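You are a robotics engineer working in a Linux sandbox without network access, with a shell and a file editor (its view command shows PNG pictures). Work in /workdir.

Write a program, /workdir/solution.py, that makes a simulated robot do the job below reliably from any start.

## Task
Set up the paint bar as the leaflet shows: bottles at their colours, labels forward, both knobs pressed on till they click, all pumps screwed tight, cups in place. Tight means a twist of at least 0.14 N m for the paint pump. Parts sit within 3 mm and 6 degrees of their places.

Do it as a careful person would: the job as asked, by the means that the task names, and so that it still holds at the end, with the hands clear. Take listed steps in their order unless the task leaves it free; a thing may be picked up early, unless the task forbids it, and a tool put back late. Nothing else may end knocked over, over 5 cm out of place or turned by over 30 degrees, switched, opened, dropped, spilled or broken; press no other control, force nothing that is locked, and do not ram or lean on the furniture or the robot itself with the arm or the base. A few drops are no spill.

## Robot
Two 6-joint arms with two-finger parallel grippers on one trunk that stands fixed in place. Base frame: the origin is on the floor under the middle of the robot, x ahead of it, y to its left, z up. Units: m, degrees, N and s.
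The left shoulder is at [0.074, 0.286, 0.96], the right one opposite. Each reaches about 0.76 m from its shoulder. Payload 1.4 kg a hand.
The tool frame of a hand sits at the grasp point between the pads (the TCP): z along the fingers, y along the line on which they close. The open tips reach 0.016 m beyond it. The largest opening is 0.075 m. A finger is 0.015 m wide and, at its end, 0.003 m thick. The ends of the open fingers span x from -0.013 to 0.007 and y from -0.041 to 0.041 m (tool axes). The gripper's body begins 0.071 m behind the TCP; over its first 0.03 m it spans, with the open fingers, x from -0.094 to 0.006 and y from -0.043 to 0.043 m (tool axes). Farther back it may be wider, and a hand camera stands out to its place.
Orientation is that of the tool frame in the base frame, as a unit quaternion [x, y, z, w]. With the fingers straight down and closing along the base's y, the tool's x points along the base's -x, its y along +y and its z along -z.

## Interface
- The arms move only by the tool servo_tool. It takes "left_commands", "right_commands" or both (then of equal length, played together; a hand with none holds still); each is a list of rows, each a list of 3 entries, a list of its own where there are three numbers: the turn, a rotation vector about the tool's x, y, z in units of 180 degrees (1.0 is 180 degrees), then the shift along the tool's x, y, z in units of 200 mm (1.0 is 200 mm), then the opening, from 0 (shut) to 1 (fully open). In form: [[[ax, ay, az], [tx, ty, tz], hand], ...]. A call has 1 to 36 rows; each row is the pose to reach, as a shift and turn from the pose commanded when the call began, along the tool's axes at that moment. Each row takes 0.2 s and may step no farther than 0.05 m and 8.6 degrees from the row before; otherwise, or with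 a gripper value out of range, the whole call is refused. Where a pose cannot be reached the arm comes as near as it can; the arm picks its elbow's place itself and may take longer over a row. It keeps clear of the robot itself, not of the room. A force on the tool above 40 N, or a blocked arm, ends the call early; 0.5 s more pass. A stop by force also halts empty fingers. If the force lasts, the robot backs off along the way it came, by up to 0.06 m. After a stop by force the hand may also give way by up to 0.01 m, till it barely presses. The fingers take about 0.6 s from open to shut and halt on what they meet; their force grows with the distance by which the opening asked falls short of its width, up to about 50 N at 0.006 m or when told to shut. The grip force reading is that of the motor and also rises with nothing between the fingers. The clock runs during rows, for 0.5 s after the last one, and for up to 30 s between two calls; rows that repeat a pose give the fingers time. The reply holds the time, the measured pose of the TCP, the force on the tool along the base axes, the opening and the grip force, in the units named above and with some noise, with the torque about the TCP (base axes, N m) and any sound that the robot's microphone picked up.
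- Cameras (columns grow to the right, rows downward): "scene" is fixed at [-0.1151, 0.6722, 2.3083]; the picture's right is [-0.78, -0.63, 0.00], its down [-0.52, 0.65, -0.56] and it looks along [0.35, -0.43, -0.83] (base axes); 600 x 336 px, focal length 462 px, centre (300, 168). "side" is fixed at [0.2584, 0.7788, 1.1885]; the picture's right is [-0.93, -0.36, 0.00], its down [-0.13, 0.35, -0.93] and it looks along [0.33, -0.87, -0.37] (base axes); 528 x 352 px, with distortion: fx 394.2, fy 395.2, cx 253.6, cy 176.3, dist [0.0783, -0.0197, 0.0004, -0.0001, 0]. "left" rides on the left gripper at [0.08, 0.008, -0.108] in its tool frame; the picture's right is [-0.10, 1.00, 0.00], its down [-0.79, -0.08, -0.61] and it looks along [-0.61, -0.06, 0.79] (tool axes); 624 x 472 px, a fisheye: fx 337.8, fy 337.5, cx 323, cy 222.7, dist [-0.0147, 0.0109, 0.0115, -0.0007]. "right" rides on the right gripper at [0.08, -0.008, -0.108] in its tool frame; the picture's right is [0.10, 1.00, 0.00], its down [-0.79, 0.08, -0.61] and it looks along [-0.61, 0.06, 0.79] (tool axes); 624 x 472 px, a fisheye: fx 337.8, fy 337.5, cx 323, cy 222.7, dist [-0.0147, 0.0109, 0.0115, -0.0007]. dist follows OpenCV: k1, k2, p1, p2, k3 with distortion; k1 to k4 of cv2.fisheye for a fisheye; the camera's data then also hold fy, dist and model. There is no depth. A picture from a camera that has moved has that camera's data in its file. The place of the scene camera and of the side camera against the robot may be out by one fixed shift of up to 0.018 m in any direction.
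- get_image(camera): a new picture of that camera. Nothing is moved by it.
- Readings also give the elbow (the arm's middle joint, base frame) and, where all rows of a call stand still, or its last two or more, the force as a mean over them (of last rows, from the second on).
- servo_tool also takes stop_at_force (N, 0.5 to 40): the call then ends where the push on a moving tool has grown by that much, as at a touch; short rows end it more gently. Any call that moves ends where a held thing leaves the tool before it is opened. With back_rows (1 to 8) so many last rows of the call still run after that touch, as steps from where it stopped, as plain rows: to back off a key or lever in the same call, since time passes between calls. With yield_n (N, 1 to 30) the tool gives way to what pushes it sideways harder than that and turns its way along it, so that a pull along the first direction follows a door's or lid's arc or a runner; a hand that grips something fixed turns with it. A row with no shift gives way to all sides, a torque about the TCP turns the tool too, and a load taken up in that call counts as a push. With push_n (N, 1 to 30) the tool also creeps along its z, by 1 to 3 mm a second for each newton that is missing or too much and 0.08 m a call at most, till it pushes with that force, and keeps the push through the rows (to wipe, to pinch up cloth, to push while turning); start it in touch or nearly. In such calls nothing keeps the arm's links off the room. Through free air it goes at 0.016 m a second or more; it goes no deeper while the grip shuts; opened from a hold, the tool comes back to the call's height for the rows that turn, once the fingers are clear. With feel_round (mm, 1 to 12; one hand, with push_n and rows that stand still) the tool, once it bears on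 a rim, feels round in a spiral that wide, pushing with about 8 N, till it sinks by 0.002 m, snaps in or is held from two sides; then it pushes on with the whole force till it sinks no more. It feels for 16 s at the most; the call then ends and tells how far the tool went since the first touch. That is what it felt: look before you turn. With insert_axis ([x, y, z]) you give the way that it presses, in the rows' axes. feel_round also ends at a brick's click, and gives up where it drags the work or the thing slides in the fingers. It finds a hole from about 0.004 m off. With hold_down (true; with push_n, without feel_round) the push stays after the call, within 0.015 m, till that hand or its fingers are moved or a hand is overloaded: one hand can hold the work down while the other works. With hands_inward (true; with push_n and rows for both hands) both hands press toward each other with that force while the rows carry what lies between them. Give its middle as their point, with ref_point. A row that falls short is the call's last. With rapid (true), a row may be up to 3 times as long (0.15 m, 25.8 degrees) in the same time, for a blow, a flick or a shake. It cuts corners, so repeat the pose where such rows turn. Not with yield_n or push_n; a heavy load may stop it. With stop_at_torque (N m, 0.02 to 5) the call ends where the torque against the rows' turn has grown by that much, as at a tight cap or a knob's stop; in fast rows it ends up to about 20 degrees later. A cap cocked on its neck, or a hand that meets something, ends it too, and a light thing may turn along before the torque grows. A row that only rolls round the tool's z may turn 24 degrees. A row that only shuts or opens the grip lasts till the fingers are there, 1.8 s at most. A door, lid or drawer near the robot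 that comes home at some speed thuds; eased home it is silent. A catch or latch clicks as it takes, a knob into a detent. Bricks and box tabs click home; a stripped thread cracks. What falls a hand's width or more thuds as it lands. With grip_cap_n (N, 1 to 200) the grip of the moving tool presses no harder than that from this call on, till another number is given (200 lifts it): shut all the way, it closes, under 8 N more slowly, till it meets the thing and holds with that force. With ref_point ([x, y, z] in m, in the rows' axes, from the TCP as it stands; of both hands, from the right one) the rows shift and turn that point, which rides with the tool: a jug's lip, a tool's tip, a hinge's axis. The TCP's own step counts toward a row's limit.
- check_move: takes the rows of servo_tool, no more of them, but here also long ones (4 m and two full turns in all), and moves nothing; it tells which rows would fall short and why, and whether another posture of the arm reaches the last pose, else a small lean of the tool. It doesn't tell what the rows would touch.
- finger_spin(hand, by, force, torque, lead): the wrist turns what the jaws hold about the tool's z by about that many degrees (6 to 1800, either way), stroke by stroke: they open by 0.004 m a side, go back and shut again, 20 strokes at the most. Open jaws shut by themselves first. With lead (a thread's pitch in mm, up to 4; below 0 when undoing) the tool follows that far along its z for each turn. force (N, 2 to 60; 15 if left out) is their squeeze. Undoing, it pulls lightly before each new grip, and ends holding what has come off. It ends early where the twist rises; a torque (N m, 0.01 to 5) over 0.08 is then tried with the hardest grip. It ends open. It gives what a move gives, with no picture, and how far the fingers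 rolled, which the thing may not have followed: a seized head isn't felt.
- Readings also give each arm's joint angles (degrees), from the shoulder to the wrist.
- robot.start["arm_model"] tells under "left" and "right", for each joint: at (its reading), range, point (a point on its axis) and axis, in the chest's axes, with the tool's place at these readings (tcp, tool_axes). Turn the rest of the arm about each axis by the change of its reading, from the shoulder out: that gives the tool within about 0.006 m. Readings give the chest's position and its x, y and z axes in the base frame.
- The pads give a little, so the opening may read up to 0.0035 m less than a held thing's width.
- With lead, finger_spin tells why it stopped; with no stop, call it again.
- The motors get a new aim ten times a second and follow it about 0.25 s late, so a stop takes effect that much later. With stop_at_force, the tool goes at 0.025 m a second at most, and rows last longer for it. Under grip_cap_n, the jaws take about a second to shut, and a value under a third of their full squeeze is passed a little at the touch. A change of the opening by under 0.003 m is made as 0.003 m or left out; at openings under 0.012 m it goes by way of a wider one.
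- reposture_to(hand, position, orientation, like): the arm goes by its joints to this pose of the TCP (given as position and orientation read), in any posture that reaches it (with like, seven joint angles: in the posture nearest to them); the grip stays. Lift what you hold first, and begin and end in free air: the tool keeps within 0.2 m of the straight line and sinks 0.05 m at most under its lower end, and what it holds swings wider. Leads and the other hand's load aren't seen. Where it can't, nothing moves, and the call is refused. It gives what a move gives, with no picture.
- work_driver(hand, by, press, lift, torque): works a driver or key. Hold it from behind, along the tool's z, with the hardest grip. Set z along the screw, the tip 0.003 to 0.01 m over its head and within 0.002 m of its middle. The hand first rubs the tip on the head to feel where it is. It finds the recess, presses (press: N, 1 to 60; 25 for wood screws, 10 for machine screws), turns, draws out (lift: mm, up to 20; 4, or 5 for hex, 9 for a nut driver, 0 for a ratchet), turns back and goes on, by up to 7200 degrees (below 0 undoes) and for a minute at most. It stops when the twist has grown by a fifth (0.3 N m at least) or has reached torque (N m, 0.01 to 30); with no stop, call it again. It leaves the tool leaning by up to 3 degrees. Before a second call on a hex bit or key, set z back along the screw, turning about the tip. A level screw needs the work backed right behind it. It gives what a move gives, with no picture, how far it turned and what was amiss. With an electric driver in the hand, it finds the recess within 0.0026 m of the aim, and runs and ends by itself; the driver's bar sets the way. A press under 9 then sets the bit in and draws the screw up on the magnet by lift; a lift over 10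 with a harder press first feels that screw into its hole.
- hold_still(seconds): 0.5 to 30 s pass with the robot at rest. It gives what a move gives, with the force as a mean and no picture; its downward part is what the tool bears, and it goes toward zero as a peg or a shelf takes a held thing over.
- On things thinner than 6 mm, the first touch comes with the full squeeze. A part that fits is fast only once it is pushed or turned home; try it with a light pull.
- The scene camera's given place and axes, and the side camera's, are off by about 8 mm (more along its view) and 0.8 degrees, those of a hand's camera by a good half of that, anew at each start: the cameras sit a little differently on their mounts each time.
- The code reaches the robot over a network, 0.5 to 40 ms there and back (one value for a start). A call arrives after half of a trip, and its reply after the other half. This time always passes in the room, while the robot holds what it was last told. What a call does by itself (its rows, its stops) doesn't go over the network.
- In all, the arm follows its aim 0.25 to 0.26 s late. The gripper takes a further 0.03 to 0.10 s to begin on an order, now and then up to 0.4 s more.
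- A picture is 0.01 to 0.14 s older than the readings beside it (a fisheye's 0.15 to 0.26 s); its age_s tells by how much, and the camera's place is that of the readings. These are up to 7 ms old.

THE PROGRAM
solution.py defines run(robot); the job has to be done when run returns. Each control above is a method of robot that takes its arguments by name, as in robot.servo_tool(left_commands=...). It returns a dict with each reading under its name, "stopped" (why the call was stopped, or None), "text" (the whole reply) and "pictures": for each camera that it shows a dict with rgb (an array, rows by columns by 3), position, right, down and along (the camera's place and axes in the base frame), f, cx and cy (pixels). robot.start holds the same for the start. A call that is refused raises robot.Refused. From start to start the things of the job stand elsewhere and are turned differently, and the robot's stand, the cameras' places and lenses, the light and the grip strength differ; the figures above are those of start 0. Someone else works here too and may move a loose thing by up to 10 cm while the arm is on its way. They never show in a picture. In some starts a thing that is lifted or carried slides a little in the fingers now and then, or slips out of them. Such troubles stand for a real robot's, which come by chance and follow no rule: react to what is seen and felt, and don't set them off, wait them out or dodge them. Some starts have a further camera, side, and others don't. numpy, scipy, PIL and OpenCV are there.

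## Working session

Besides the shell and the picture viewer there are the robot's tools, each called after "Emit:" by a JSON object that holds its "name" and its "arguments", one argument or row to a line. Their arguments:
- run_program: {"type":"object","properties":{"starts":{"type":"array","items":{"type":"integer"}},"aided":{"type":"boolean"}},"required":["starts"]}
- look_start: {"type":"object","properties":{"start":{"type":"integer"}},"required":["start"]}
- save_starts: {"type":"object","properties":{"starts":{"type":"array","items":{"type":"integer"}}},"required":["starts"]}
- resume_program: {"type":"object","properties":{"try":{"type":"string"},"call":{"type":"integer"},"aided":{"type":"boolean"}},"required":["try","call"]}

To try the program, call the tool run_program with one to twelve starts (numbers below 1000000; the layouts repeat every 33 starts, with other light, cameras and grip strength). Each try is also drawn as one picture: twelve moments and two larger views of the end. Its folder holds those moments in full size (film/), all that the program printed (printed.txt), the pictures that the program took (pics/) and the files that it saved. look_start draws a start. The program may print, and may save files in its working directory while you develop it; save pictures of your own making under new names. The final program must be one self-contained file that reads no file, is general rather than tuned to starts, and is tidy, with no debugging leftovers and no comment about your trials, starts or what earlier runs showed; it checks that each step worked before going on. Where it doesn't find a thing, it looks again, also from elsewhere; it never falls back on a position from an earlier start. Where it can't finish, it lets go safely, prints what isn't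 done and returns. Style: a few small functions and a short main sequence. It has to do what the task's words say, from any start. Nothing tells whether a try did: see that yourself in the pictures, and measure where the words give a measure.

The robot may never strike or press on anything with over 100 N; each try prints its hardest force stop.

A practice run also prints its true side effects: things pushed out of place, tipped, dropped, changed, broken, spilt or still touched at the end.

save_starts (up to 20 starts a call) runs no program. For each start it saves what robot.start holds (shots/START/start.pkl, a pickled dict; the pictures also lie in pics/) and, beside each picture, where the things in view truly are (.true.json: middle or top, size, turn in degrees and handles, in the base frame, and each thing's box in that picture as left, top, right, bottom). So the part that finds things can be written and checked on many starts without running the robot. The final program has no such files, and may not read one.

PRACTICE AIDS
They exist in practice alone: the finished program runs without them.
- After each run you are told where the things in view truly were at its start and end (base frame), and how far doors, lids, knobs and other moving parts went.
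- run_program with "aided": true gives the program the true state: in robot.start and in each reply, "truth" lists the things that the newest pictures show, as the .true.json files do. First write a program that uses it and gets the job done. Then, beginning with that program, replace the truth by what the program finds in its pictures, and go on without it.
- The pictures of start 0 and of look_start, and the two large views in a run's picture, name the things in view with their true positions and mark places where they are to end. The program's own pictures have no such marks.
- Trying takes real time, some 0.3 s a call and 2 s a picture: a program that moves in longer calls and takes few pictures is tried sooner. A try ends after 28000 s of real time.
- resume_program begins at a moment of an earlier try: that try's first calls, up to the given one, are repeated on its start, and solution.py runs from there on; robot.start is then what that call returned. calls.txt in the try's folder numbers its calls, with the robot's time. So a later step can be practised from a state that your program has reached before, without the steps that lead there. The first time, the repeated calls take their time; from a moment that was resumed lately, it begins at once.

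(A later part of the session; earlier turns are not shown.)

```bash
cd /workdir; cat src/55_arm.py src/60_world.py src/65_grips.py src/68_seats.py
```

```text
# ---------------------------------------------------------------- driving an arm

WIDEST = 0.075


def read_tool(reply, side):
    return pose(Rotation.from_quat(reply[side + "_orientation"]).as_matrix(), reply[side + "_position"])


def read_camera(picture):
    return pose(np.transpose([picture["right"], picture["down"], picture["along"]]), picture["position"])


# The joints are springs (N m per radian) with friction: each trails its order by a slack that builds up over a short way.
STIFFNESS = np.array([80, 80, 75, 10.5, 10, 10])
SLACK, SLACK_WAY = rad([0.24, 0.55, 0.45, 0.42, 0.32, 0.34]), rad([0.25, 0.08, 0.07, 0.11, 0.19, 0.15])


def trail(slack, move):
    full = SLACK * np.sign(move)
    return full + (slack - full) * np.exp(-abs(move) / SLACK_WAY)


class Arm:
    """Poses are true poses in the room; q are joint angles as the arm reads them.
    The order last given is q plus the slack, the flex under the load's weight and the press, and a trim."""

    def __init__(self, robot, belief, side):
        self.robot, self.side, self.load, self.opening, self.tables = robot, side, None, WIDEST, []
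        reading = read_tool(robot.start, side)
        self.mount = inv(reading) @ read_camera(robot.start["pictures"][side])
        self.joints = Joints(belief, side, inverse(side, reading))
        self.camera = Frame(belief, self.joints, self.mount, spread(0.3, 4))
        self.order, self.slack, self.trim, self.pull = self.joints.q, np.zeros(6), np.zeros(6), 0.0
        self.read(robot.start)

    @property
    def pose(self):
        return self.joints.pose

    def read(self, reply):
        self.reply, self.width = reply, reply[self.side + "_width"]
        self.force = np.array(reply.get(self.side + "_mean force", reply[self.side + "_contact_force"]))
        self.joints.stand_at(inverse(self.side, read_tool(reply, self.side)))
        return reply.get("stopped")

    def balls(self, q=None, width=None):
        q, width = self.joints.q if q is None else q, self.width if width is None else width
        centres, radii = arm_balls(self.side, q + self.joints.bias, width)
        return apply(self.joints.foot, centres), radii

    def flex(self, qs, pull):
        """How far the orders must lead the joints to pull upward with this force, at the load's middle or the finger tips."""
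        axes, points, tools = chain(self.side, qs)
        spot = apply(tools, apply(self.load.local, self.load.shape.centre) if self.load else (0, 0, 0.014))
        return np.cross(axes, spot[..., None, :] - points)[..., 2] * np.array(pull)[..., None] / STIFFNESS

    def play(self, orders, **options):
        """Runs one row for each order. Gives why it was stopped, if it was."""
        steps = inv(forward(self.side, self.order)) @ forward(self.side, orders)
        rows = [[(rotvec(step) / np.pi).tolist(), (step[:3, 3] / 0.2).tolist(), self.opening / WIDEST] for step in steps]
        self.order = orders[-1]
        return self.read(self.robot.servo_tool(**{self.side + "_commands": rows}, **options))

    def pause(self, rows=1, **options):
        return self.play([self.order] * rows, **options)

    def follow(self, path, pace=0.04, press=None, **options):
        """Goes along a dense path, at most the pace (m) a row, starting and stopping gently.
        With a press (N, downward) it is in touch with something; else it bears its load through free air."""
        pull = -press if press is not None else self.load.kind.weight if self.load else 0.0
        while len(path):
            start, slacks = self.joints.q, [self.slack]
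            for move in np.diff(np.r_[[start], path], axis=0):
                slacks.append(trail(slacks[-1], move))
            pulls = np.linspace(self.pull, pull, len(path) + 1)[1:] if press else np.full(len(path), pull)
            orders = np.r_[[self.order], path + slacks[1:] + self.flex(path, pulls) + self.trim]
            steps = gap(*forward(self.side, [orders[:-1], orders[1:]]))
            way = np.r_[0, np.cumsum(np.maximum(norm(steps[:, :3], axis=1) / min(rad(8), 4 * pace), norm(steps[:, 3:], axis=1) / pace) + 1e-9)]
            end = max(np.searchsorted(way, 22, "right") - 1, 1)
            time = np.linspace(0, 1, int(1.3 * way[end]) + 2)[1:]
            marks = way[end] * (time - 0.3 * np.sin(2 * np.pi * time) / (2 * np.pi))
            stopped = self.play(np.transpose([np.interp(np.r_[marks, way[end]], way, joint) for joint in orders.T]), **options)
            self.slack, self.pull = slacks[end], pulls[end - 1]
            if stopped:
                self.order = self.joints.q + self.slack + self.flex(self.joints.q, self.pull) + self.trim
                return stopped
            if press is None:
                self.learn(path[end - 1] - self.joints.q)
            path = path[end:]

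    def learn(self, short):
        """Puts down what a move through free air fell short by to slack, and the rest to trim."""
        slack = np.clip(self.slack + 0.77 * short, -SLACK, SLACK)
        self.slack, self.trim = slack, self.trim + short + self.slack - slack
        if not self.load:
            excess = self.trim - np.clip(self.trim, -SLACK, SLACK)
            self.order, self.trim = self.order - excess, self.trim - excess

    def line(self, T):
        """The path on which the tool goes straight to a pose."""
        step = gap(self.pose, T)
        return self.joints.solve(between(self.pose, T, np.linspace(0, 1, int(100 * norm(step[3:]) + 30 * norm(step[:3])) + 2)[1:]))

    def glide(self, T, pace=0.02, **options):
        return self.follow(self.line(T), pace, **options)

    def settle(self, aim, within=0.001, tries=4, point=(0, 0, 0)):
        """Nudges the tool till this point of it stands where the pose puts it; the height matters less."""
        for _ in range(tries):
            if norm((apply(aim, point) - apply(self.pose, point)) * (1, 1, 0.4)) + 0.02 * norm(gap(self.pose, aim)[:3]) < within:
                break
            self.glide(aim)

    def grip(self, opening, force=200):
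        self.opening = np.clip(opening, 0, WIDEST)
        self.pause(grip_cap_n=force)

    def snap(self, picture=None):
        """A view of the hand's camera."""
        if picture is None:
            self.pause()
            picture = self.robot.get_image(camera=self.side)["pictures"][self.side]
            self.joints.stand_at(inverse(self.side, read_camera(picture) @ inv(self.mount)))
        view = View(picture, self.width, self.camera.local)
        if len(self.tables) < 9:
            self.tables.append(table_colour(view.rgb))
        view.arm, view.q, view.lag, view.camera = self, self.joints.q, self.joints.lag, self.camera.pose
        view.table = np.median(self.tables, 0)
        return view


# ---------------------------------------------------------------- the world as the robot knows it

class Thing(Frame):
    def __init__(self, belief, name, T, cov):
        super().__init__(belief, None, T, cov)
        self.name, self.kind, self.shape = name, KINDS[name], KINDS[name].shape
        self.signs, self.missed = np.zeros(len(SIGNS[name][0]) if name in SIGNS else 1), False

    @property
    def middle(self):
        return apply(self.pose, self.shape.centre)

    def proved_by(self, found):
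        return found.count and found.support > self.kind.proof + 0.5 / np.sqrt(found.count)

    def read_signs(self, view, others):
        """Gathers signs of which way round it lies."""
        if self.name in SIGNS:
            ways, sign = SIGNS[self.name]
            self.signs = self.signs + np.array([sign(view, T, others) for T in self.pose @ ways])

    @property
    def doubtful_faces(self):
        """The ways in which the faces look that may still turn out to bear its label or its hole."""
        if self.name not in FACES or (likely := self.signs > self.signs.max() - 0.5).sum() < 2:
            return np.zeros((0, 3))
        return (self.pose @ SIGNS[self.name][0])[likely, :3, :3] @ FACES[self.name]

    def orient(self):
        """Takes the likeliest way round."""
        if best := np.argmax(self.signs):
            self.local, self.signs = self.local @ SIGNS[self.name][0][best], np.roll(self.signs, -best)


class World:
    def __init__(self, robot):
        self.belief, self.things, self.views, self.edge, self.rng = Belief(), [], [], 0.2, np.random.default_rng(0)
        self.arms = [Arm(robot, self.belief, side) for side in SIDES]
        for arm in self.arms:
            self.gauge_fingers(arm.snap(robot.start["pictures"][arm.side]))

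    def named(self, *names):
        return [thing for thing in self.things if thing.name in names]

    def other(self, arm):
        return self.arms[arm is self.arms[0]]

    @property
    def base(self):
        return self.named("base")[0]

    def solids(self, *without):
        """Shapes and poses of the things and arms."""
        return [(each.shape, each.pose) for each in self.things if each not in without] + [
            (Balls(*arm.balls()), np.eye(4)) for arm in self.arms if arm not in without]

    def obstacles(self, *without):
        return self.solids(*without) + [(TRUNK, np.eye(4)), (TABLE_TOP, at(self.edge, 0, TABLE if self.things else 0.9))]

    def floor(self, points):
        """The height of the tray or table under the points."""
        trays = [(abs(apply(inv(tray.pose), points)[..., :2]) < TRAY.half[:2]).all(-1) for tray in self.named("left tray", "right tray")]
        return np.where(np.any(trays, 0), TRAY_TOP, TABLE)

    def snap(self, arm):
        view = arm.snap()
        view.screens = self.solids(arm, *self.things)
        return view

    def gauge_fingers(self, view):
        """Learns from a view where the fingers are against the camera."""
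        arm = view.arm
        view.camera, free, view.free = arm.camera.pose, view.free, np.ones_like(view.free)
        slope = arm.joints.slope(arm.pose[:3, 3]) - arm.camera.slope(arm.pose[:3, 3])
        doubt = self.belief.doubt(slope) + spread(0.05, 0.2)
        self.belief.absorb(slope, doubt, fit(view, Fingers(arm.width), arm.pose, doubt))
        view.free = free

    def match(self, view, thing):
        """Fits a thing to a view, and corrects all that is believed if it is there."""
        eye = view.arm.camera
        view.camera = eye.pose
        slope = thing.slope(thing.pose[:3, 3]) - eye.slope(thing.pose[:3, 3])
        doubt = self.belief.doubt(slope) + spread(0.04, 0.15)
        others = view.screens + self.solids(thing, *self.arms)
        found = fit(view, thing.shape, thing.pose, doubt, others)
        if thing.proved_by(found):
            self.belief.absorb(slope, doubt, found)
            view.camera = eye.pose
            thing.read_signs(view, others)
        return found

    def ground(self, thing):
        """Takes it that a thing which seems to sink into the floor, or to float just over it, rests on it."""
        for _ in range(2):
            points = apply(thing.pose, thing.shape.skin)
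            heights = points[:, 2] - self.floor(points)
            if heights.min() < 0.002:
                slope, weights = thing.slope(points[heights.argmin()]), np.eye(6)[5] / 0.0005 ** 2
                self.belief.absorb(slope, self.belief.doubt(slope), Fit(None, np.diag(weights), -weights * heights.min(), 1, 1))

    def look(self, arm, *things):
        """Takes a picture and fits these things to it, then the loose ones near by. Gives those that it proves."""
        view, near = self.snap(arm), arm.camera.pose[:3, 3]
        others = [each for each in self.things if each not in things and not each.parent and each.name in SEATS and norm(each.middle - near) < 0.4]
        proved = []
        for thing in (*things, *others):
            found = self.match(view, thing)
            if thing.proved_by(found):
                proved.append(thing)
            if found.count > 25:
                thing.missed = found.support < thing.kind.proof
        self.views = [*self.views[-7:], view]
        return proved

    def recall(self, views, things=()):
        """Goes through earlier views again, with what has been learnt since."""
        for view in views:
            joints = view.arm.joints
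            now = joints.q, joints.lag
            joints.stand_at(view.q, view.lag)
            for thing in things:
                self.match(view, thing)
            view.camera, eye = view.arm.camera.pose, view.arm.camera.pose[:3, 3]
            view.doubt = self.belief.doubt(view.arm.camera.slope(eye) - sum(base.slope(eye) for base in self.named("base")))
            joints.stand_at(*now)

    def best_views(self, views, shape, T, others, count):
        """The views that show most of a shape, nearness counted in."""
        points = apply(T, shape.skin[::1 + len(shape.skin) // 24])
        worths = [view.sees(points, view.screens + others).mean() / norm(view.camera[:3, 3] - points.mean(0)) ** 2 for view in views]
        return [views[k] for k in np.argsort(worths)[:-count - 1:-1] if worths[k] > 1]

    def weigh(self, views, name, T):
        """Refines a hunch in the views that show it best. Gives the evidence for it, its pose and doubt."""
        kind, others, evidence = KINDS[name], self.solids(*self.arms), 0.0
        shift, turn = 6 + 60 * norm(kind.shape.half), 3 + 0.2 / norm(kind.shape.half)
        if name in COLOURS:
            T = shifted(T, UP * (self.floor(T[:3, 3]) - T[2, 3]))
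        trial = Thing(Belief(), name, T, spread((kind.lean, kind.lean, turn), (shift, shift, min(4, 2 * kind.lean + 0.2))))
        for rank, view in enumerate(self.best_views(views, kind.shape, T, others, 4)):
            lever = np.eye(6)
            lever[3:, :3] = np.cross(np.eye(3), T[:3, 3] - view.camera[:3, 3]).T
            doubt = trial.belief.cov + lever @ view.doubt @ lever.T + spread(0.1, 0.5)
            found = fit(view, kind.shape, trial.pose, doubt, view.screens + others)
            if trial.proved_by(found):
                trial.belief.absorb(np.eye(6), doubt, found)
            evidence += (found.support - kind.proof) * np.sqrt(found.count)
            if rank and evidence < 0:
                break
        return evidence, trial.pose, trial.belief.cov

    def search(self, views, name, area):
        """Adds the things of a kind that the views show within the area (x0, x1, y0, y1) and that are not known yet."""
        kind, known = KINDS[name], -1
        while known < (known := len(self.named(name))) < kind.number:
            spots = np.stack(grid(np.arange(*area[:2], 0.005), np.arange(*area[2:], 0.005)), 1)
            for twin in self.named(name):
                spots = spots[norm(spots - twin.pose[:2, 3], axis=1) > 0.022]
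            guesses = [T for rests in kind.rests for T in hunches(views, kind, rests, spots, 3 + 2 * (kind.number - known))]
            verdicts = [self.weigh(views, name, T) for T in guesses if self.vacant(kind.shape, T, 0.008)]
            verdicts = sorted((each for each in verdicts if self.vacant(kind.shape, each[1], 0.004)), key=lambda each: -each[0])
            for evidence, T, cov in verdicts:
                if len(self.named(name)) < kind.number and evidence > max(1.5, 0.7 * verdicts[0][0]) and self.vacant(kind.shape, T, 0.004):
                    thing = Thing(self.belief, name, T, 4 * cov)
                    self.things.append(thing)
                    self.recall(self.best_views(views, kind.shape, T, self.solids(thing, *self.arms), 7), [thing])
                    thing.orient()
                    if name in SEATS:
                        self.ground(thing)

    def vacant(self, shape, T, depth):
        """Whether a shape would stand free of the known things, but for this depth."""
        cores = apply(T, np.array([np.r_[s.middle, (s.z0 + s.z1) / 2] for s in shape.solids]))
        points = np.r_[apply(T, shape.skin), cores]
        return all(thing.shape.distance(apply(inv(thing.pose), points)).min() > -depth
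                   for thing in self.things if "tray" not in thing.name and thing.name != "rack")

    def find_all(self, views):
        """Seeks what is missing in a survey's views; the base comes first, for it tells where the cameras truly were."""
        for view in views:
            view.table = np.median(view.arm.tables, 0)
        self.recall(views)
        central = sorted(views, key=lambda view: norm(view.pixels(np.array([0.5, 0.0, TABLE])) - (320, 100)))
        for view in central:
            if not self.named("base"):
                self.search([view], "base", (0.25, 0.8, -0.4, 0.5))
        self.recall(central, [self.base])
        self.recall(views)
        xs = np.arange(0.1, 0.5, 0.004)
        across = np.stack(grid(xs, np.linspace(-0.5, 0.5, 60), [TABLE]), 1)
        shares = agreement(views, across, PAINT["table"]).reshape(len(xs), -1).mean(1)
        self.edge = xs[np.argmax(shares > shares.max() / 2)]
        for name, kind in KINDS.items():
            if len(self.named(name)) < kind.number:
                self.recall(views)
                self.search(views, name, (self.edge, 0.85, *self.base.pose[1, 3] + np.array(kind.sides)))


# ---------------------------------------------------------------- ways to hold the things

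GRIP = np.dtype([("pose", float, (4, 4)), ("width", float), ("opening", float), ("cost", float), ("final", bool)])
ROUND = np.arange(0, 360, 10)


def grips(point, depth, width, opening, azimuths, tilts, rolls=(0, 180), best=0, cost=0.0, final=True):
    """Grips in a thing's own axes (mm, degrees), with the finger tips this deep past the point.
    The point is turned by each azimuth. Those that are not final only serve to lay the thing elsewhere."""
    azimuth, tilt, roll = grid(azimuths, tilts, rolls)
    found = np.zeros(len(tilt), GRIP)
    points = rot(2, rad(azimuth)) @ np.array(point) / 1e3
    found["pose"] = tool_pose(points, rad(azimuth), rad(tilt), rad(roll)) @ at(z=depth / 1e3 - 0.016)
    found["width"], found["opening"], found["final"] = width / 1e3, opening / 1e3, final
    found["cost"] = cost + abs(tilt - best) / 60
    return found


def usable(shape, *families):
    """The grips in which the hand, but for its finger tips, is clear of the thing."""
    found = np.concatenate(families)
    balls = hand_balls(found["width"] + 0.004)
    free = clearance([(shape, np.eye(4))], apply(found["pose"], balls[..., :3]), balls[..., 3])
    return found[((free > np.clip(-0.1 * balls[..., 2] - 0.002, 0.0005, 0.01)) | (balls[..., 2] > 0.004)).all(1)]


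GRIPS = {
    "base": usable(BASE, *[grips((way * BACK_ROW, 0, 24), 9, 16.6, 42, [90 * way], (0, 15, 30, 45)) for way in (1, -1)],
                   *[grips((x, way * 61.4, 24), 9, 11.3, 36, [90 - 90 * way], (0, 15, 30, 45), cost=0.5) for way in (1, -1) for x in (33, -33)]),
    **{colour: usable(BOTTLES[colour], *[grips((0, 0, 121), 10, 22, 50, ROUND, [tilt], best=20) for tilt in (0, 15, 30, 45, 60, 75, 88)])
       for colour in COLOURS},
    "plate": usable(PLATE, grips((0, 0, 4), 5, 42, 62, (0, 180), (0, 10, 20, 30, 45))),
    "knob": usable(KNOB, grips((0, 0, 4), 5, 18.4, 38, ROUND, np.arange(0, 140, 15), best=45)),
    "pump": usable(PUMP, grips((0, 0, 0), 8, 33, 55, ROUND, np.arange(0, 130, 10), best=30),
                   *[grips((0, 0, z), 5, width, 28, ROUND, np.arange(50, 140, 20), best=90, cost=1, final=False)
                     for z, width in ((-25, 12), (-55, 6), (-80, 6), (-100, 6))]),
    "rail": usable(RAIL, grips((0, 0, 10), 4, 46, 66, (0, 180), (0, 15, 30, 45)),
                   grips((0, 0, 16), 6, 32, 46, (90, 270), (0, 15, 30, 45), cost=0.2),
                   *[grips((x, y, 16), 6, 6, 22, (0, 180), (0, 15), cost=0.5) for x in (33, -33) for y in (20, -20)]),
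    "cup": usable(CUP, grips((-18.6, 0, 31), 10, 1.5, 18, ROUND, [8], (90, 270), best=8)),
}


# Where each thing belongs on the base: its poses there, and how far it sinks into its seat.
Seat = namedtuple("Seat", "poses depth")
POCKET_FLOOR, RECESS_FLOOR = 0.008, 0.016
STATION_XS, POST_XS = np.array(STATIONS) / 1e3, np.array(POSTS) / 1e3
SEATS = {
    **{colour: [Seat(at([x], BACK_ROW / 1e3, POCKET_FLOOR), 0.024 - POCKET_FLOOR)] for colour, x in zip(COLOURS, STATION_XS)},
    "plate": [Seat(at(0, BACK_ROW / 1e3, 0.1175) @ turns(2), 0.0335)],
    "knob": [Seat(at(x, BACK_ROW / 1e3, 0.1405) @ turns(36), 0.025) for x in POST_XS],
    "pump": [Seat(at(x, BACK_ROW / 1e3, 0.146) @ turns(36), 0.107) for x in STATION_XS],
    "rail": [Seat(at(0, FRONT_ROW / 1e3, RECESS_FLOOR) @ turns(2), 0.024 - RECESS_FLOOR)],
    "cup": [Seat(at(x, FRONT_ROW / 1e3, RECESS_FLOOR + 0.008) @ turns(12), 0.008) for x in STATION_XS],
}
```

```bash
cd /workdir; cat src/70_planning.py src/75_looking.py src/80_handling.py
```

```text
# ---------------------------------------------------------------- planning

Plan = namedtuple("Plan", "cost arm grip place")
BACK_OFF = at(z=-0.04)



def strain(qs):
    """A cost for coming near the joints' ends."""
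    room = joint_room(qs)
    return np.where(room > rad(3), 0.12 / np.maximum(room, 0.01), np.inf)


def tightness(arm, solids, qs, widths):
    """A cost for coming near the solids; the finger tips may come nearest."""
    centres, radii = arm.balls(qs, widths)
    allowance = np.minimum(0.002 + 0.11 * norm(centres[..., :1, :] - centres, axis=-1), 0.018)
    allowance[..., len(FINGER_BALLS):2 * len(FINGER_BALLS)] = allowance[..., :len(FINGER_BALLS)]
    share = (clearance(solids, centres, radii) / allowance).min(-1)
    return np.where(share > 0.4, 1 / np.clip(share, 0.4, 2), np.inf)


def rate(world, arm, thing, places, grips, lift):
    """What it costs to take or put the thing at each place with each grip: (places, grips)."""
    tools = places[:, None] @ grips["pose"]
    qs = arm.joints.solve(np.stack([tools, tools @ BACK_OFF, shifted(tools, UP * lift), shifted(tools, UP * lift / 2)], 2))
    costs = strain(qs).max(-1) + np.where(abs(qs - qs[:, :, :1]).max((-1, -2)) < 1, 0, np.inf)
    best = np.unravel_index(np.argsort(costs + grips["cost"], None)[:min(500, np.isfinite(costs).sum())], costs.shape)
    widths = np.stack([grips[key][best[1]] for key in ("opening", "opening", "width", "width")], 1)
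    rated = np.full(costs.shape, np.inf)
    rated[best] = costs[best] + tightness(arm, world.obstacles(arm, thing), qs[best], widths).max(-1)
    return rated


def pick_lift(thing):
    return 0.125 if thing.name == "pump" and lean(thing.pose) < 1 else 0.03


def free_places(world, thing, count, keep_out=()):
    """Random poses in which the thing could rest on the table or a tray, well clear of the others."""
    rng, shape, solids = world.rng, thing.shape, world.solids(thing, *world.arms, *world.named("left tray", "right tray"))
    rests = thing.kind.rests[0][0] @ (turns(36) if thing.name == "pump" else turns(1))
    low = rng.choice(rests[rests[:, 2, 0] > -0.3] if thing.name == "pump" else rests, 3000)
    y = world.base.pose[1, 3] + rng.uniform(-0.5, 0.5, 3000)
    places = at(world.edge + rng.uniform(0.04, 0.32, 3000), y, 0, rng.uniform(0, 2 * np.pi, 3000)) @ low
    skins = apply(places, shape.skin[::1 + len(shape.skin) // 60])
    floors = world.floor(np.concatenate([skins + (x, y, 0) for x, y in ((0.012, 0.012), (-0.012, -0.012))], 1))
    rise = floors[:, 0] - apply(places, shape.skin)[..., 2].min(1)
    places, skins = shifted(places, np.outer(rise, UP)), skins + np.outer(rise, UP)[:, None]
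    level = (np.ptp(floors, axis=1) == 0) & (skins[..., 0].min(1) > world.edge + 0.02) & (abs(skins[..., 1] - world.base.pose[1, 3]).max(1) < 0.52)
    places, skins = places[level], skins[level]
    return places[clearance([*solids, *keep_out], skins).min(1) > 0.02][:count]


def best_of(costs, count):
    return np.argsort(costs)[:min(count, np.isfinite(costs).sum())]


def plans(world, thing, places, lift, final):
    """The best way to bring the thing to each of the places in one go."""
    found = [Plan(np.inf, None, None, place) for place in places]
    for arm in world.arms:
        grips = GRIPS[thing.name][GRIPS[thing.name]["final"] >= final]
        taking = rate(world, arm, thing, thing.pose[None], grips, pick_lift(thing))[0] + grips["cost"]
        if len(some := best_of(taking, 120 if final else 30)):
            costs = rate(world, arm, thing, places, grips[some], lift) + taking[some]
            found = [Plan(row.min(), arm, grips[some[row.argmin()]], old.place) if row.min() < old.cost else old
                     for row, old in zip(costs, found)]
    return found


def plan_move(world, thing, seats, lift):
    """The best way to bring the thing to one of its seats or, failing that, to a place from which it can get there."""
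    direct = min(plans(world, thing, seats, lift, True), key=lambda plan: plan.cost)
    if direct.cost < 6:
        return direct, True
    steps = sorted((plan for plan in plans(world, thing, free_places(world, thing, 120), 0.03, False) if plan.arm), key=lambda plan: plan.cost)[:60]
    if not steps:
        return direct, True
    onward = np.full(len(steps), 20.0)
    for arm in world.arms:
        grips = GRIPS[thing.name][GRIPS[thing.name]["final"]]
        putting = rate(world, arm, thing, seats[::1 + len(seats) // 12], grips, lift).min(0) + grips["cost"]
        if len(some := best_of(putting, 100)):
            costs = rate(world, arm, thing, np.array([plan.place for plan in steps]), grips[some], 0.03) + putting[some]
            onward = np.minimum(onward, costs.min(1))
    totals = onward + [0.5 * plan.cost for plan in steps]
    return (direct, True) if direct.cost < totals.min() + 1 else (steps[totals.argmin()], False)


def upright(arm, qs):
    """The nearest joint readings at which the arm's load does not lean."""
    tools = arm.joints.place(qs)
    axis = (tools @ arm.load.local)[..., :3, 2]
    turn = unit(np.cross(axis, UP)) * np.arccos(np.clip(axis[..., 2:], -1, 1))
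    return arm.joints.solve(nudged(tools, np.concatenate([turn, 0 * turn], -1)))


class Router:
    """Finds a way for an arm and its load between two postures, by straight legs between a few stops."""

    def __init__(self, world, arm, goal):
        self.arm, self.rng, self.solids = arm, world.rng, world.obstacles(arm, arm.load)
        self.level = arm.load and arm.load.name in (*COLOURS, "plate", "rail", "cup")
        self.ends = np.array([arm.joints.q, goal])
        self.end_centres, radii = self.balls(self.ends)
        self.end_room = clearance(self.solids, self.end_centres, radii)

    def balls(self, qs):
        centres, radii = self.arm.balls(qs)
        if not self.arm.load:
            return centres, radii
        skin = self.arm.load.shape.skin[::1 + len(self.arm.load.shape.skin) // 90]
        return np.concatenate([centres, apply(self.arm.joints.place(qs) @ self.arm.load.local, skin)], 1), np.r_[radii, 0 * skin[:, 0]]

    def free(self, qs):
        """Whether the postures keep a margin, which may shrink towards what the two ends have."""
        centres, radii = self.balls(qs)
        near_ends = np.minimum(0.7 * self.end_room, self.end_room - 0.002) + 0.15 * norm(centres[:, None] - self.end_centres, axis=-1)
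        fits = (clearance(self.solids, centres, radii) > np.minimum(near_ends.min(1), 0.022)).all(1)
        return fits & (joint_room(qs) > min(rad(1), joint_room(self.ends).min() - 0.01))

    def leg(self, a, b):
        path = np.linspace(a, b, int(abs(b - a) @ (30, 30, 22, 14, 10, 8)) + 3)
        if self.level:
            level, shares = upright(self.arm, path), np.linspace(0, 1, len(path))[:, None]
            path = level + (1 - shares) * (a - level[0]) + shares * (b - level[-1])
        if abs(np.diff(path, axis=0)).max() < 0.25 and self.free(path[::4]).all() and self.free(path).all():
            return path[1:]

    def stops(self, count):
        tools = self.arm.joints.place(self.ends)
        raised = [self.arm.joints.solve(shifted(tools, UP * height)) for height in (0.04, 0.08, 0.13)]
        shares = np.clip(self.rng.uniform(-0.5, 1.5, (count, 1)), 0, 1)
        drawn = self.ends[0] + shares * (self.ends[1] - self.ends[0]) + self.rng.normal(size=(count, 6)) * self.rng.uniform(0.03, 0.5, (count, 1))
        drawn[:, 1] -= self.rng.uniform(0, 0.5, count) ** 2
        qs = np.concatenate([*raised, drawn])
        qs = upright(self.arm, qs) if self.level else qs
        return np.r_[self.ends, qs[self.free(qs)]]

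    def route(self):
        for count in (30, 150, 400):
            stops, legs = self.stops(count), {}
            lengths = cdist(*[stops * (3, 3, 2, 1.5, 1, 1)] * 2) ** 1.1 + 0.6
            for _ in range(4 * count):
                before, way = dijkstra(lengths, indices=1, return_predecessors=True)[1], [0]
                while before[way[-1]] >= 0:
                    way.append(before[way[-1]])
                pairs = list(zip(way, way[1:]))
                for pair in pairs:
                    if pair not in legs:
                        legs[pair] = self.leg(*stops[list(pair)])
                    if legs[pair] is None:
                        lengths[pair] = lengths[pair[::-1]] = np.inf
                        break
                else:
                    if pairs:
                        return [legs[pair] for pair in pairs]
                    break


def viewpoints(world, arm, points, solids, liking):
    """Joint readings from which the arm's camera sees the points well, the best first.
    liking(sights, distances) gives a cost for the directions and lengths of the lines of sight."""
    azimuth, tilt, roll, distance = grid(rad(np.arange(0, 360, 20)), rad([0, 20, 40, 60]), rad(np.arange(-90, 91, 45)), (0.17, 0.22, 0.28, 0.36))
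    tools = tool_pose(np.zeros(3), azimuth, tilt, roll)
    sights = tools[:, :3, :3] @ unit(np.array([-0.25, 0, 1]))
    eyes = points.mean(0) - distance[:, None] * sights
    qs = arm.joints.solve(shifted(tools, eyes - apply(tools, arm.camera.local[:3, 3])))
    costs = 0.3 * strain(qs) + liking(sights, distance) + 0.05 * norm(qs - arm.joints.q, axis=1)
    some = best_of(costs, 400)
    some = some[clearance(world.obstacles(arm), *arm.balls(qs[some])).min(1) > 0.025][:40]
    hidden = np.array([1 - unhidden(eyes[k], points, solids).mean() for k in some])
    return qs[some[np.argsort(costs[some] + 4 * hidden)]]


# ---------------------------------------------------------------- getting about and looking

class Trouble(Exception):
    """A step went wrong; it may be tried again."""


# Postures from which the hands' cameras survey the table: azimuth, reach, height, tilt, roll. The last is for rest.
SURVEY = ((10, 0.27, 1.03, 8, -10), (-20, 0.27, 1.03, 8, 10), (-50, 0.27, 1.03, 8, -35), (-50, 0.4, 1.04, 25, -10),
          (-20, 0.4, 1.04, 25, -35), (10, 0.4, 1.04, 25, 25), (40, 0.4, 1.04, 25, 55), (40, 0.27, 1.03, 8, 20))


def posture(arm, azimuth, reach, height, tilt, roll):
    azimuth, roll = SIDES[arm.side] * rad([azimuth, roll])
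    p = shoulder(arm.side) * (1, 1, 0) + (reach * np.cos(azimuth), reach * np.sin(azimuth), height)
    return inverse(arm.side, tool_pose(p, azimuth, rad(tilt), roll))


def travel(world, arm, goal):
    if abs(goal - arm.joints.q).max() < 0.02:
        return
    legs = Router(world, arm, goal).route()
    if legs is None:
        raise Trouble(f"the {arm.side} arm finds no free way")
    for leg in legs:
        if stopped := arm.follow(leg):
            raise Trouble(f"the {arm.side} arm was stopped on its way ({stopped})")


def park(world, *arms):
    for arm in arms:
        travel(world, arm, posture(arm, *SURVEY[-1]))


def survey(world):
    """Looks the table over and finds the things that are not known."""
    park(world, *world.arms)
    views = []
    for arm in world.arms:
        for stop in SURVEY:
            travel(world, arm, posture(arm, *stop))
            views.append(world.snap(arm))
    world.find_all(views)


def go_to_see(world, arm, points, solids, liking):
    for q in viewpoints(world, arm, points, solids, liking)[:3]:
        try:
            return travel(world, arm, q)
        except Trouble:
            continue


def examine(world, thing):
    """Looks at a loose thing from close by, from further sides while it is not clear which way round it lies."""
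    arm = world.arms[int(thing.middle[1] < 0)]
    park(world, world.other(arm))
    earlier = np.zeros((1, 3))
    for _ in range(4):
        faces = thing.doubtful_faces

        def liking(sights, distances):
            return 6 * distances + np.maximum(sights @ earlier.T - 0.6, 0).max(1) * 5 + (3 * (sights @ faces.T).min(1) if len(faces) else 0)

        go_to_see(world, arm, apply(thing.pose, thing.shape.skin), world.solids(thing, *world.arms), liking)
        proved = thing in world.look(arm, thing)
        thing.orient()
        earlier = np.r_[earlier, [unit(thing.middle - arm.camera.pose[:3, 3])]]
        if proved and not len(thing.doubtful_faces):
            return


def watch(world, arm, points):
    """Brings the other arm's camera to where it sees these points across the first one's line of sight."""
    own = unit((points.mean(0) - arm.camera.pose[:3, 3]) * (1, 1, 0.3))
    watcher = world.other(arm)
    watcher.grip(WIDEST)
    go_to_see(world, watcher, points, world.solids(watcher, arm.load, world.base),
              lambda sights, distances: 5 * distances + 0.5 * abs(sights @ own) + 3 * abs(sights[:, 2] + 0.75))
    return watcher


# ---------------------------------------------------------------- taking and putting

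SQUEEZE = {"cup": 8, "pump": 30}


def reach_for(world, plan, thing):
    """Brings the open fingers round the thing, guided by the hand's camera."""
    arm, planned = plan.arm, thing.pose
    park(world, world.other(arm))
    arm.grip(plan.grip["opening"])
    travel(world, arm, arm.joints.solve(planned @ plan.grip["pose"] @ BACK_OFF))
    for back_off in (0.02, 0.0):
        world.look(arm, thing)
        if norm(gap(planned, thing.pose)[3:]) > 0.015:
            raise Trouble(f"the {thing.name} is not where it was")
        arm.settle(thing.pose @ plan.grip["pose"] @ at(z=-back_off), 0.0015, 2)


def close_on(world, plan, thing):
    """Shuts the fingers; the thing then rides on the hand."""
    arm = plan.arm
    arm.grip(0, SQUEEZE.get(thing.name, 200))
    if not -0.005 < arm.width - plan.grip["width"] < 0.004:
        let_go(world, arm, plan.grip["opening"])
        raise Trouble(f"the fingers missed the {thing.name}")
    off_centre = (inv(arm.pose) @ thing.pose @ plan.grip["pose"])[1, 3]
    thing.put(arm.joints, shifted(thing.pose, -off_centre * arm.pose[:3, 1]), spread(2, 2))
    arm.load = thing


def let_go(world, arm, opening, parent=None):
    thing, arm.load = arm.load, None
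    if thing:
        thing.put(parent, thing.pose, spread(2, 2.5))
    arm.grip(opening)
    arm.glide(arm.pose @ BACK_OFF)


def take(world, plan, thing):
    reach_for(world, plan, thing)
    lift = pick_lift(thing)
    close_on(world, plan, thing)
    plan.arm.glide(shifted(plan.arm.pose, UP * lift))
    world.look(plan.arm, thing)


def set_down(world, arm, place, opening):
    travel(world, arm, arm.joints.solve(shifted(place, UP * 0.03) @ inv(arm.load.local)))
    world.look(arm, arm.load)
    arm.glide(shifted(place, UP * 0.004) @ inv(arm.load.local))
    arm.glide(shifted(place, UP * -0.003) @ inv(arm.load.local), press=0.5)
    let_go(world, arm, opening)


def over(world, arm, place, height, beside=(0, 0)):
    """The tool's pose that holds the load this high over its place on the base."""
    return shifted(world.base.pose @ place, (*beside, height)) @ inv(arm.load.local)


def height_over(world, arm, place):
    return arm.load.pose[2, 3] - (world.base.pose @ place)[2, 3]


def line_up(world, arm, place, height):
    """Holds the load this high over its place, as both cameras see it."""
    for _ in range(3):
        arm.settle(over(world, arm, place, height), 0.002, 2)
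        for eye in (arm, world.other(arm)):
            world.look(eye, world.base, arm.load)
        step = gap(arm.pose, over(world, arm, place, height))
        if norm(step[3:]) + 0.1 * norm(step[:3]) < 0.004:
            break


# Where to try beside the spot at which a seat is seen.
PECKS = [(0, 0)] * 2 + [radius * np.array([np.cos(angle), np.sin(angle)])
                        for radius, count in ((0.0012, 5), (0.0024, 9)) for angle in 4 * np.pi * np.arange(count) / count]


def peck(world, arm, place, rim, foot):
    """Dips the load's foot into its seat, whose rim it meets at this height; where it lands on the rim, it tries beside."""
    for tried, beside in enumerate(PECKS):
        if tried % 4 == 0:
            line_up(world, arm, place, rim + 0.005)
        arm.settle(over(world, arm, place, rim + 0.003, beside), 0.0007, 4, apply(arm.load.local, foot))
        arm.glide(over(world, arm, place, rim - 0.007, beside), 0.004, press=-arm.pull)
        if height_over(world, arm, place) < rim - 0.004:
            return
        arm.glide(over(world, arm, place, rim + 0.004, beside))
    raise Trouble(f"the {arm.load.name} does not go into its seat")


# ---------------------------------------------------------------- the base

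def base_goal(world):
    """Near the robot, midway between the trays, with its front towards the robot."""
    trays = [tray.pose[1, 3] for tray in world.named("left tray", "right tray")]
    return at(max(world.edge + 0.085, 0.40), np.mean(trays) if len(trays) == 2 else world.base.pose[1, 3], TABLE, -np.pi / 2)


def base_way(start, goal, turn):
    """The poses of the base as it is drawn to the goal's place and then turned by this angle."""
    shift = (goal - start)[:3, 3] * (1, 1, 0)
    drawn = shifted(start, np.linspace(0 * shift, shift, int(100 * norm(shift)) + 2))
    return np.r_[drawn, drawn[-1] @ at(yaw=np.linspace(0, turn, int(12 * abs(turn)) + 2)[1:])]


def plan_stroke(world, way):
    """The grip with which the base can be slid farthest along a way, and that part of the way."""
    best, base = Plan(np.inf, None, None, None), world.base
    for arm in world.arms:
        grips = GRIPS["base"][np.isfinite(rate(world, arm, base, way[:1], GRIPS["base"], 0.03)[0])]
        for k, grip in enumerate(grips):
            costs = rate(world, arm, base, way, grips[k:k + 1], 0.03)[:, 0]
            smooth = abs(np.diff(arm.joints.solve(way @ grip["pose"]), axis=0)).max(1) < 0.3
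            count = np.cumprod((costs < 4) & np.r_[True, smooth]).sum()
            if count > 1 and (cost := len(way) - count + grip["cost"] + costs[:count].mean()) < best.cost:
                best = Plan(cost, arm, grip, way[:count])
    return best


def place_base(world):
    """Slides the base to where both arms can work on it."""
    base = world.base
    for _ in range(8):
        goal = base_goal(world)
        turn = wrap(heading(goal) - heading(base.pose))
        if norm((goal - base.pose)[:2, 3]) < 0.02 and abs(turn) < rad(7):
            return
        park(world, *world.arms)
        plan = min((plan_stroke(world, base_way(base.pose, goal, each)) for each in (turn, turn - np.sign(turn) * 2 * np.pi)), key=lambda plan: plan.cost)
        if not plan.arm:
            raise Trouble("the base is out of reach")
        arm, before = plan.arm, base.pose
        reach_for(world, plan, base)
        arm.grip(0)
        hold = inv(base.pose) @ arm.pose
        tools = plan.place @ inv(before) @ base.pose @ hold
        arm.follow(arm.joints.solve(tools), 0.015, press=0)
        arm.glide(nudged(tools[-1], gap(arm.pose, tools[-1])), press=0)
        arm.glide(arm.pose, press=0)
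        base.put(None, at(*(arm.pose @ inv(hold))[:2, 3], TABLE, heading(arm.pose @ inv(hold))), spread((0.05, 0.05, 5), (8, 8, 0.3)))
        let_go(world, arm, plan.grip["opening"])
        world.look(arm, base)
```

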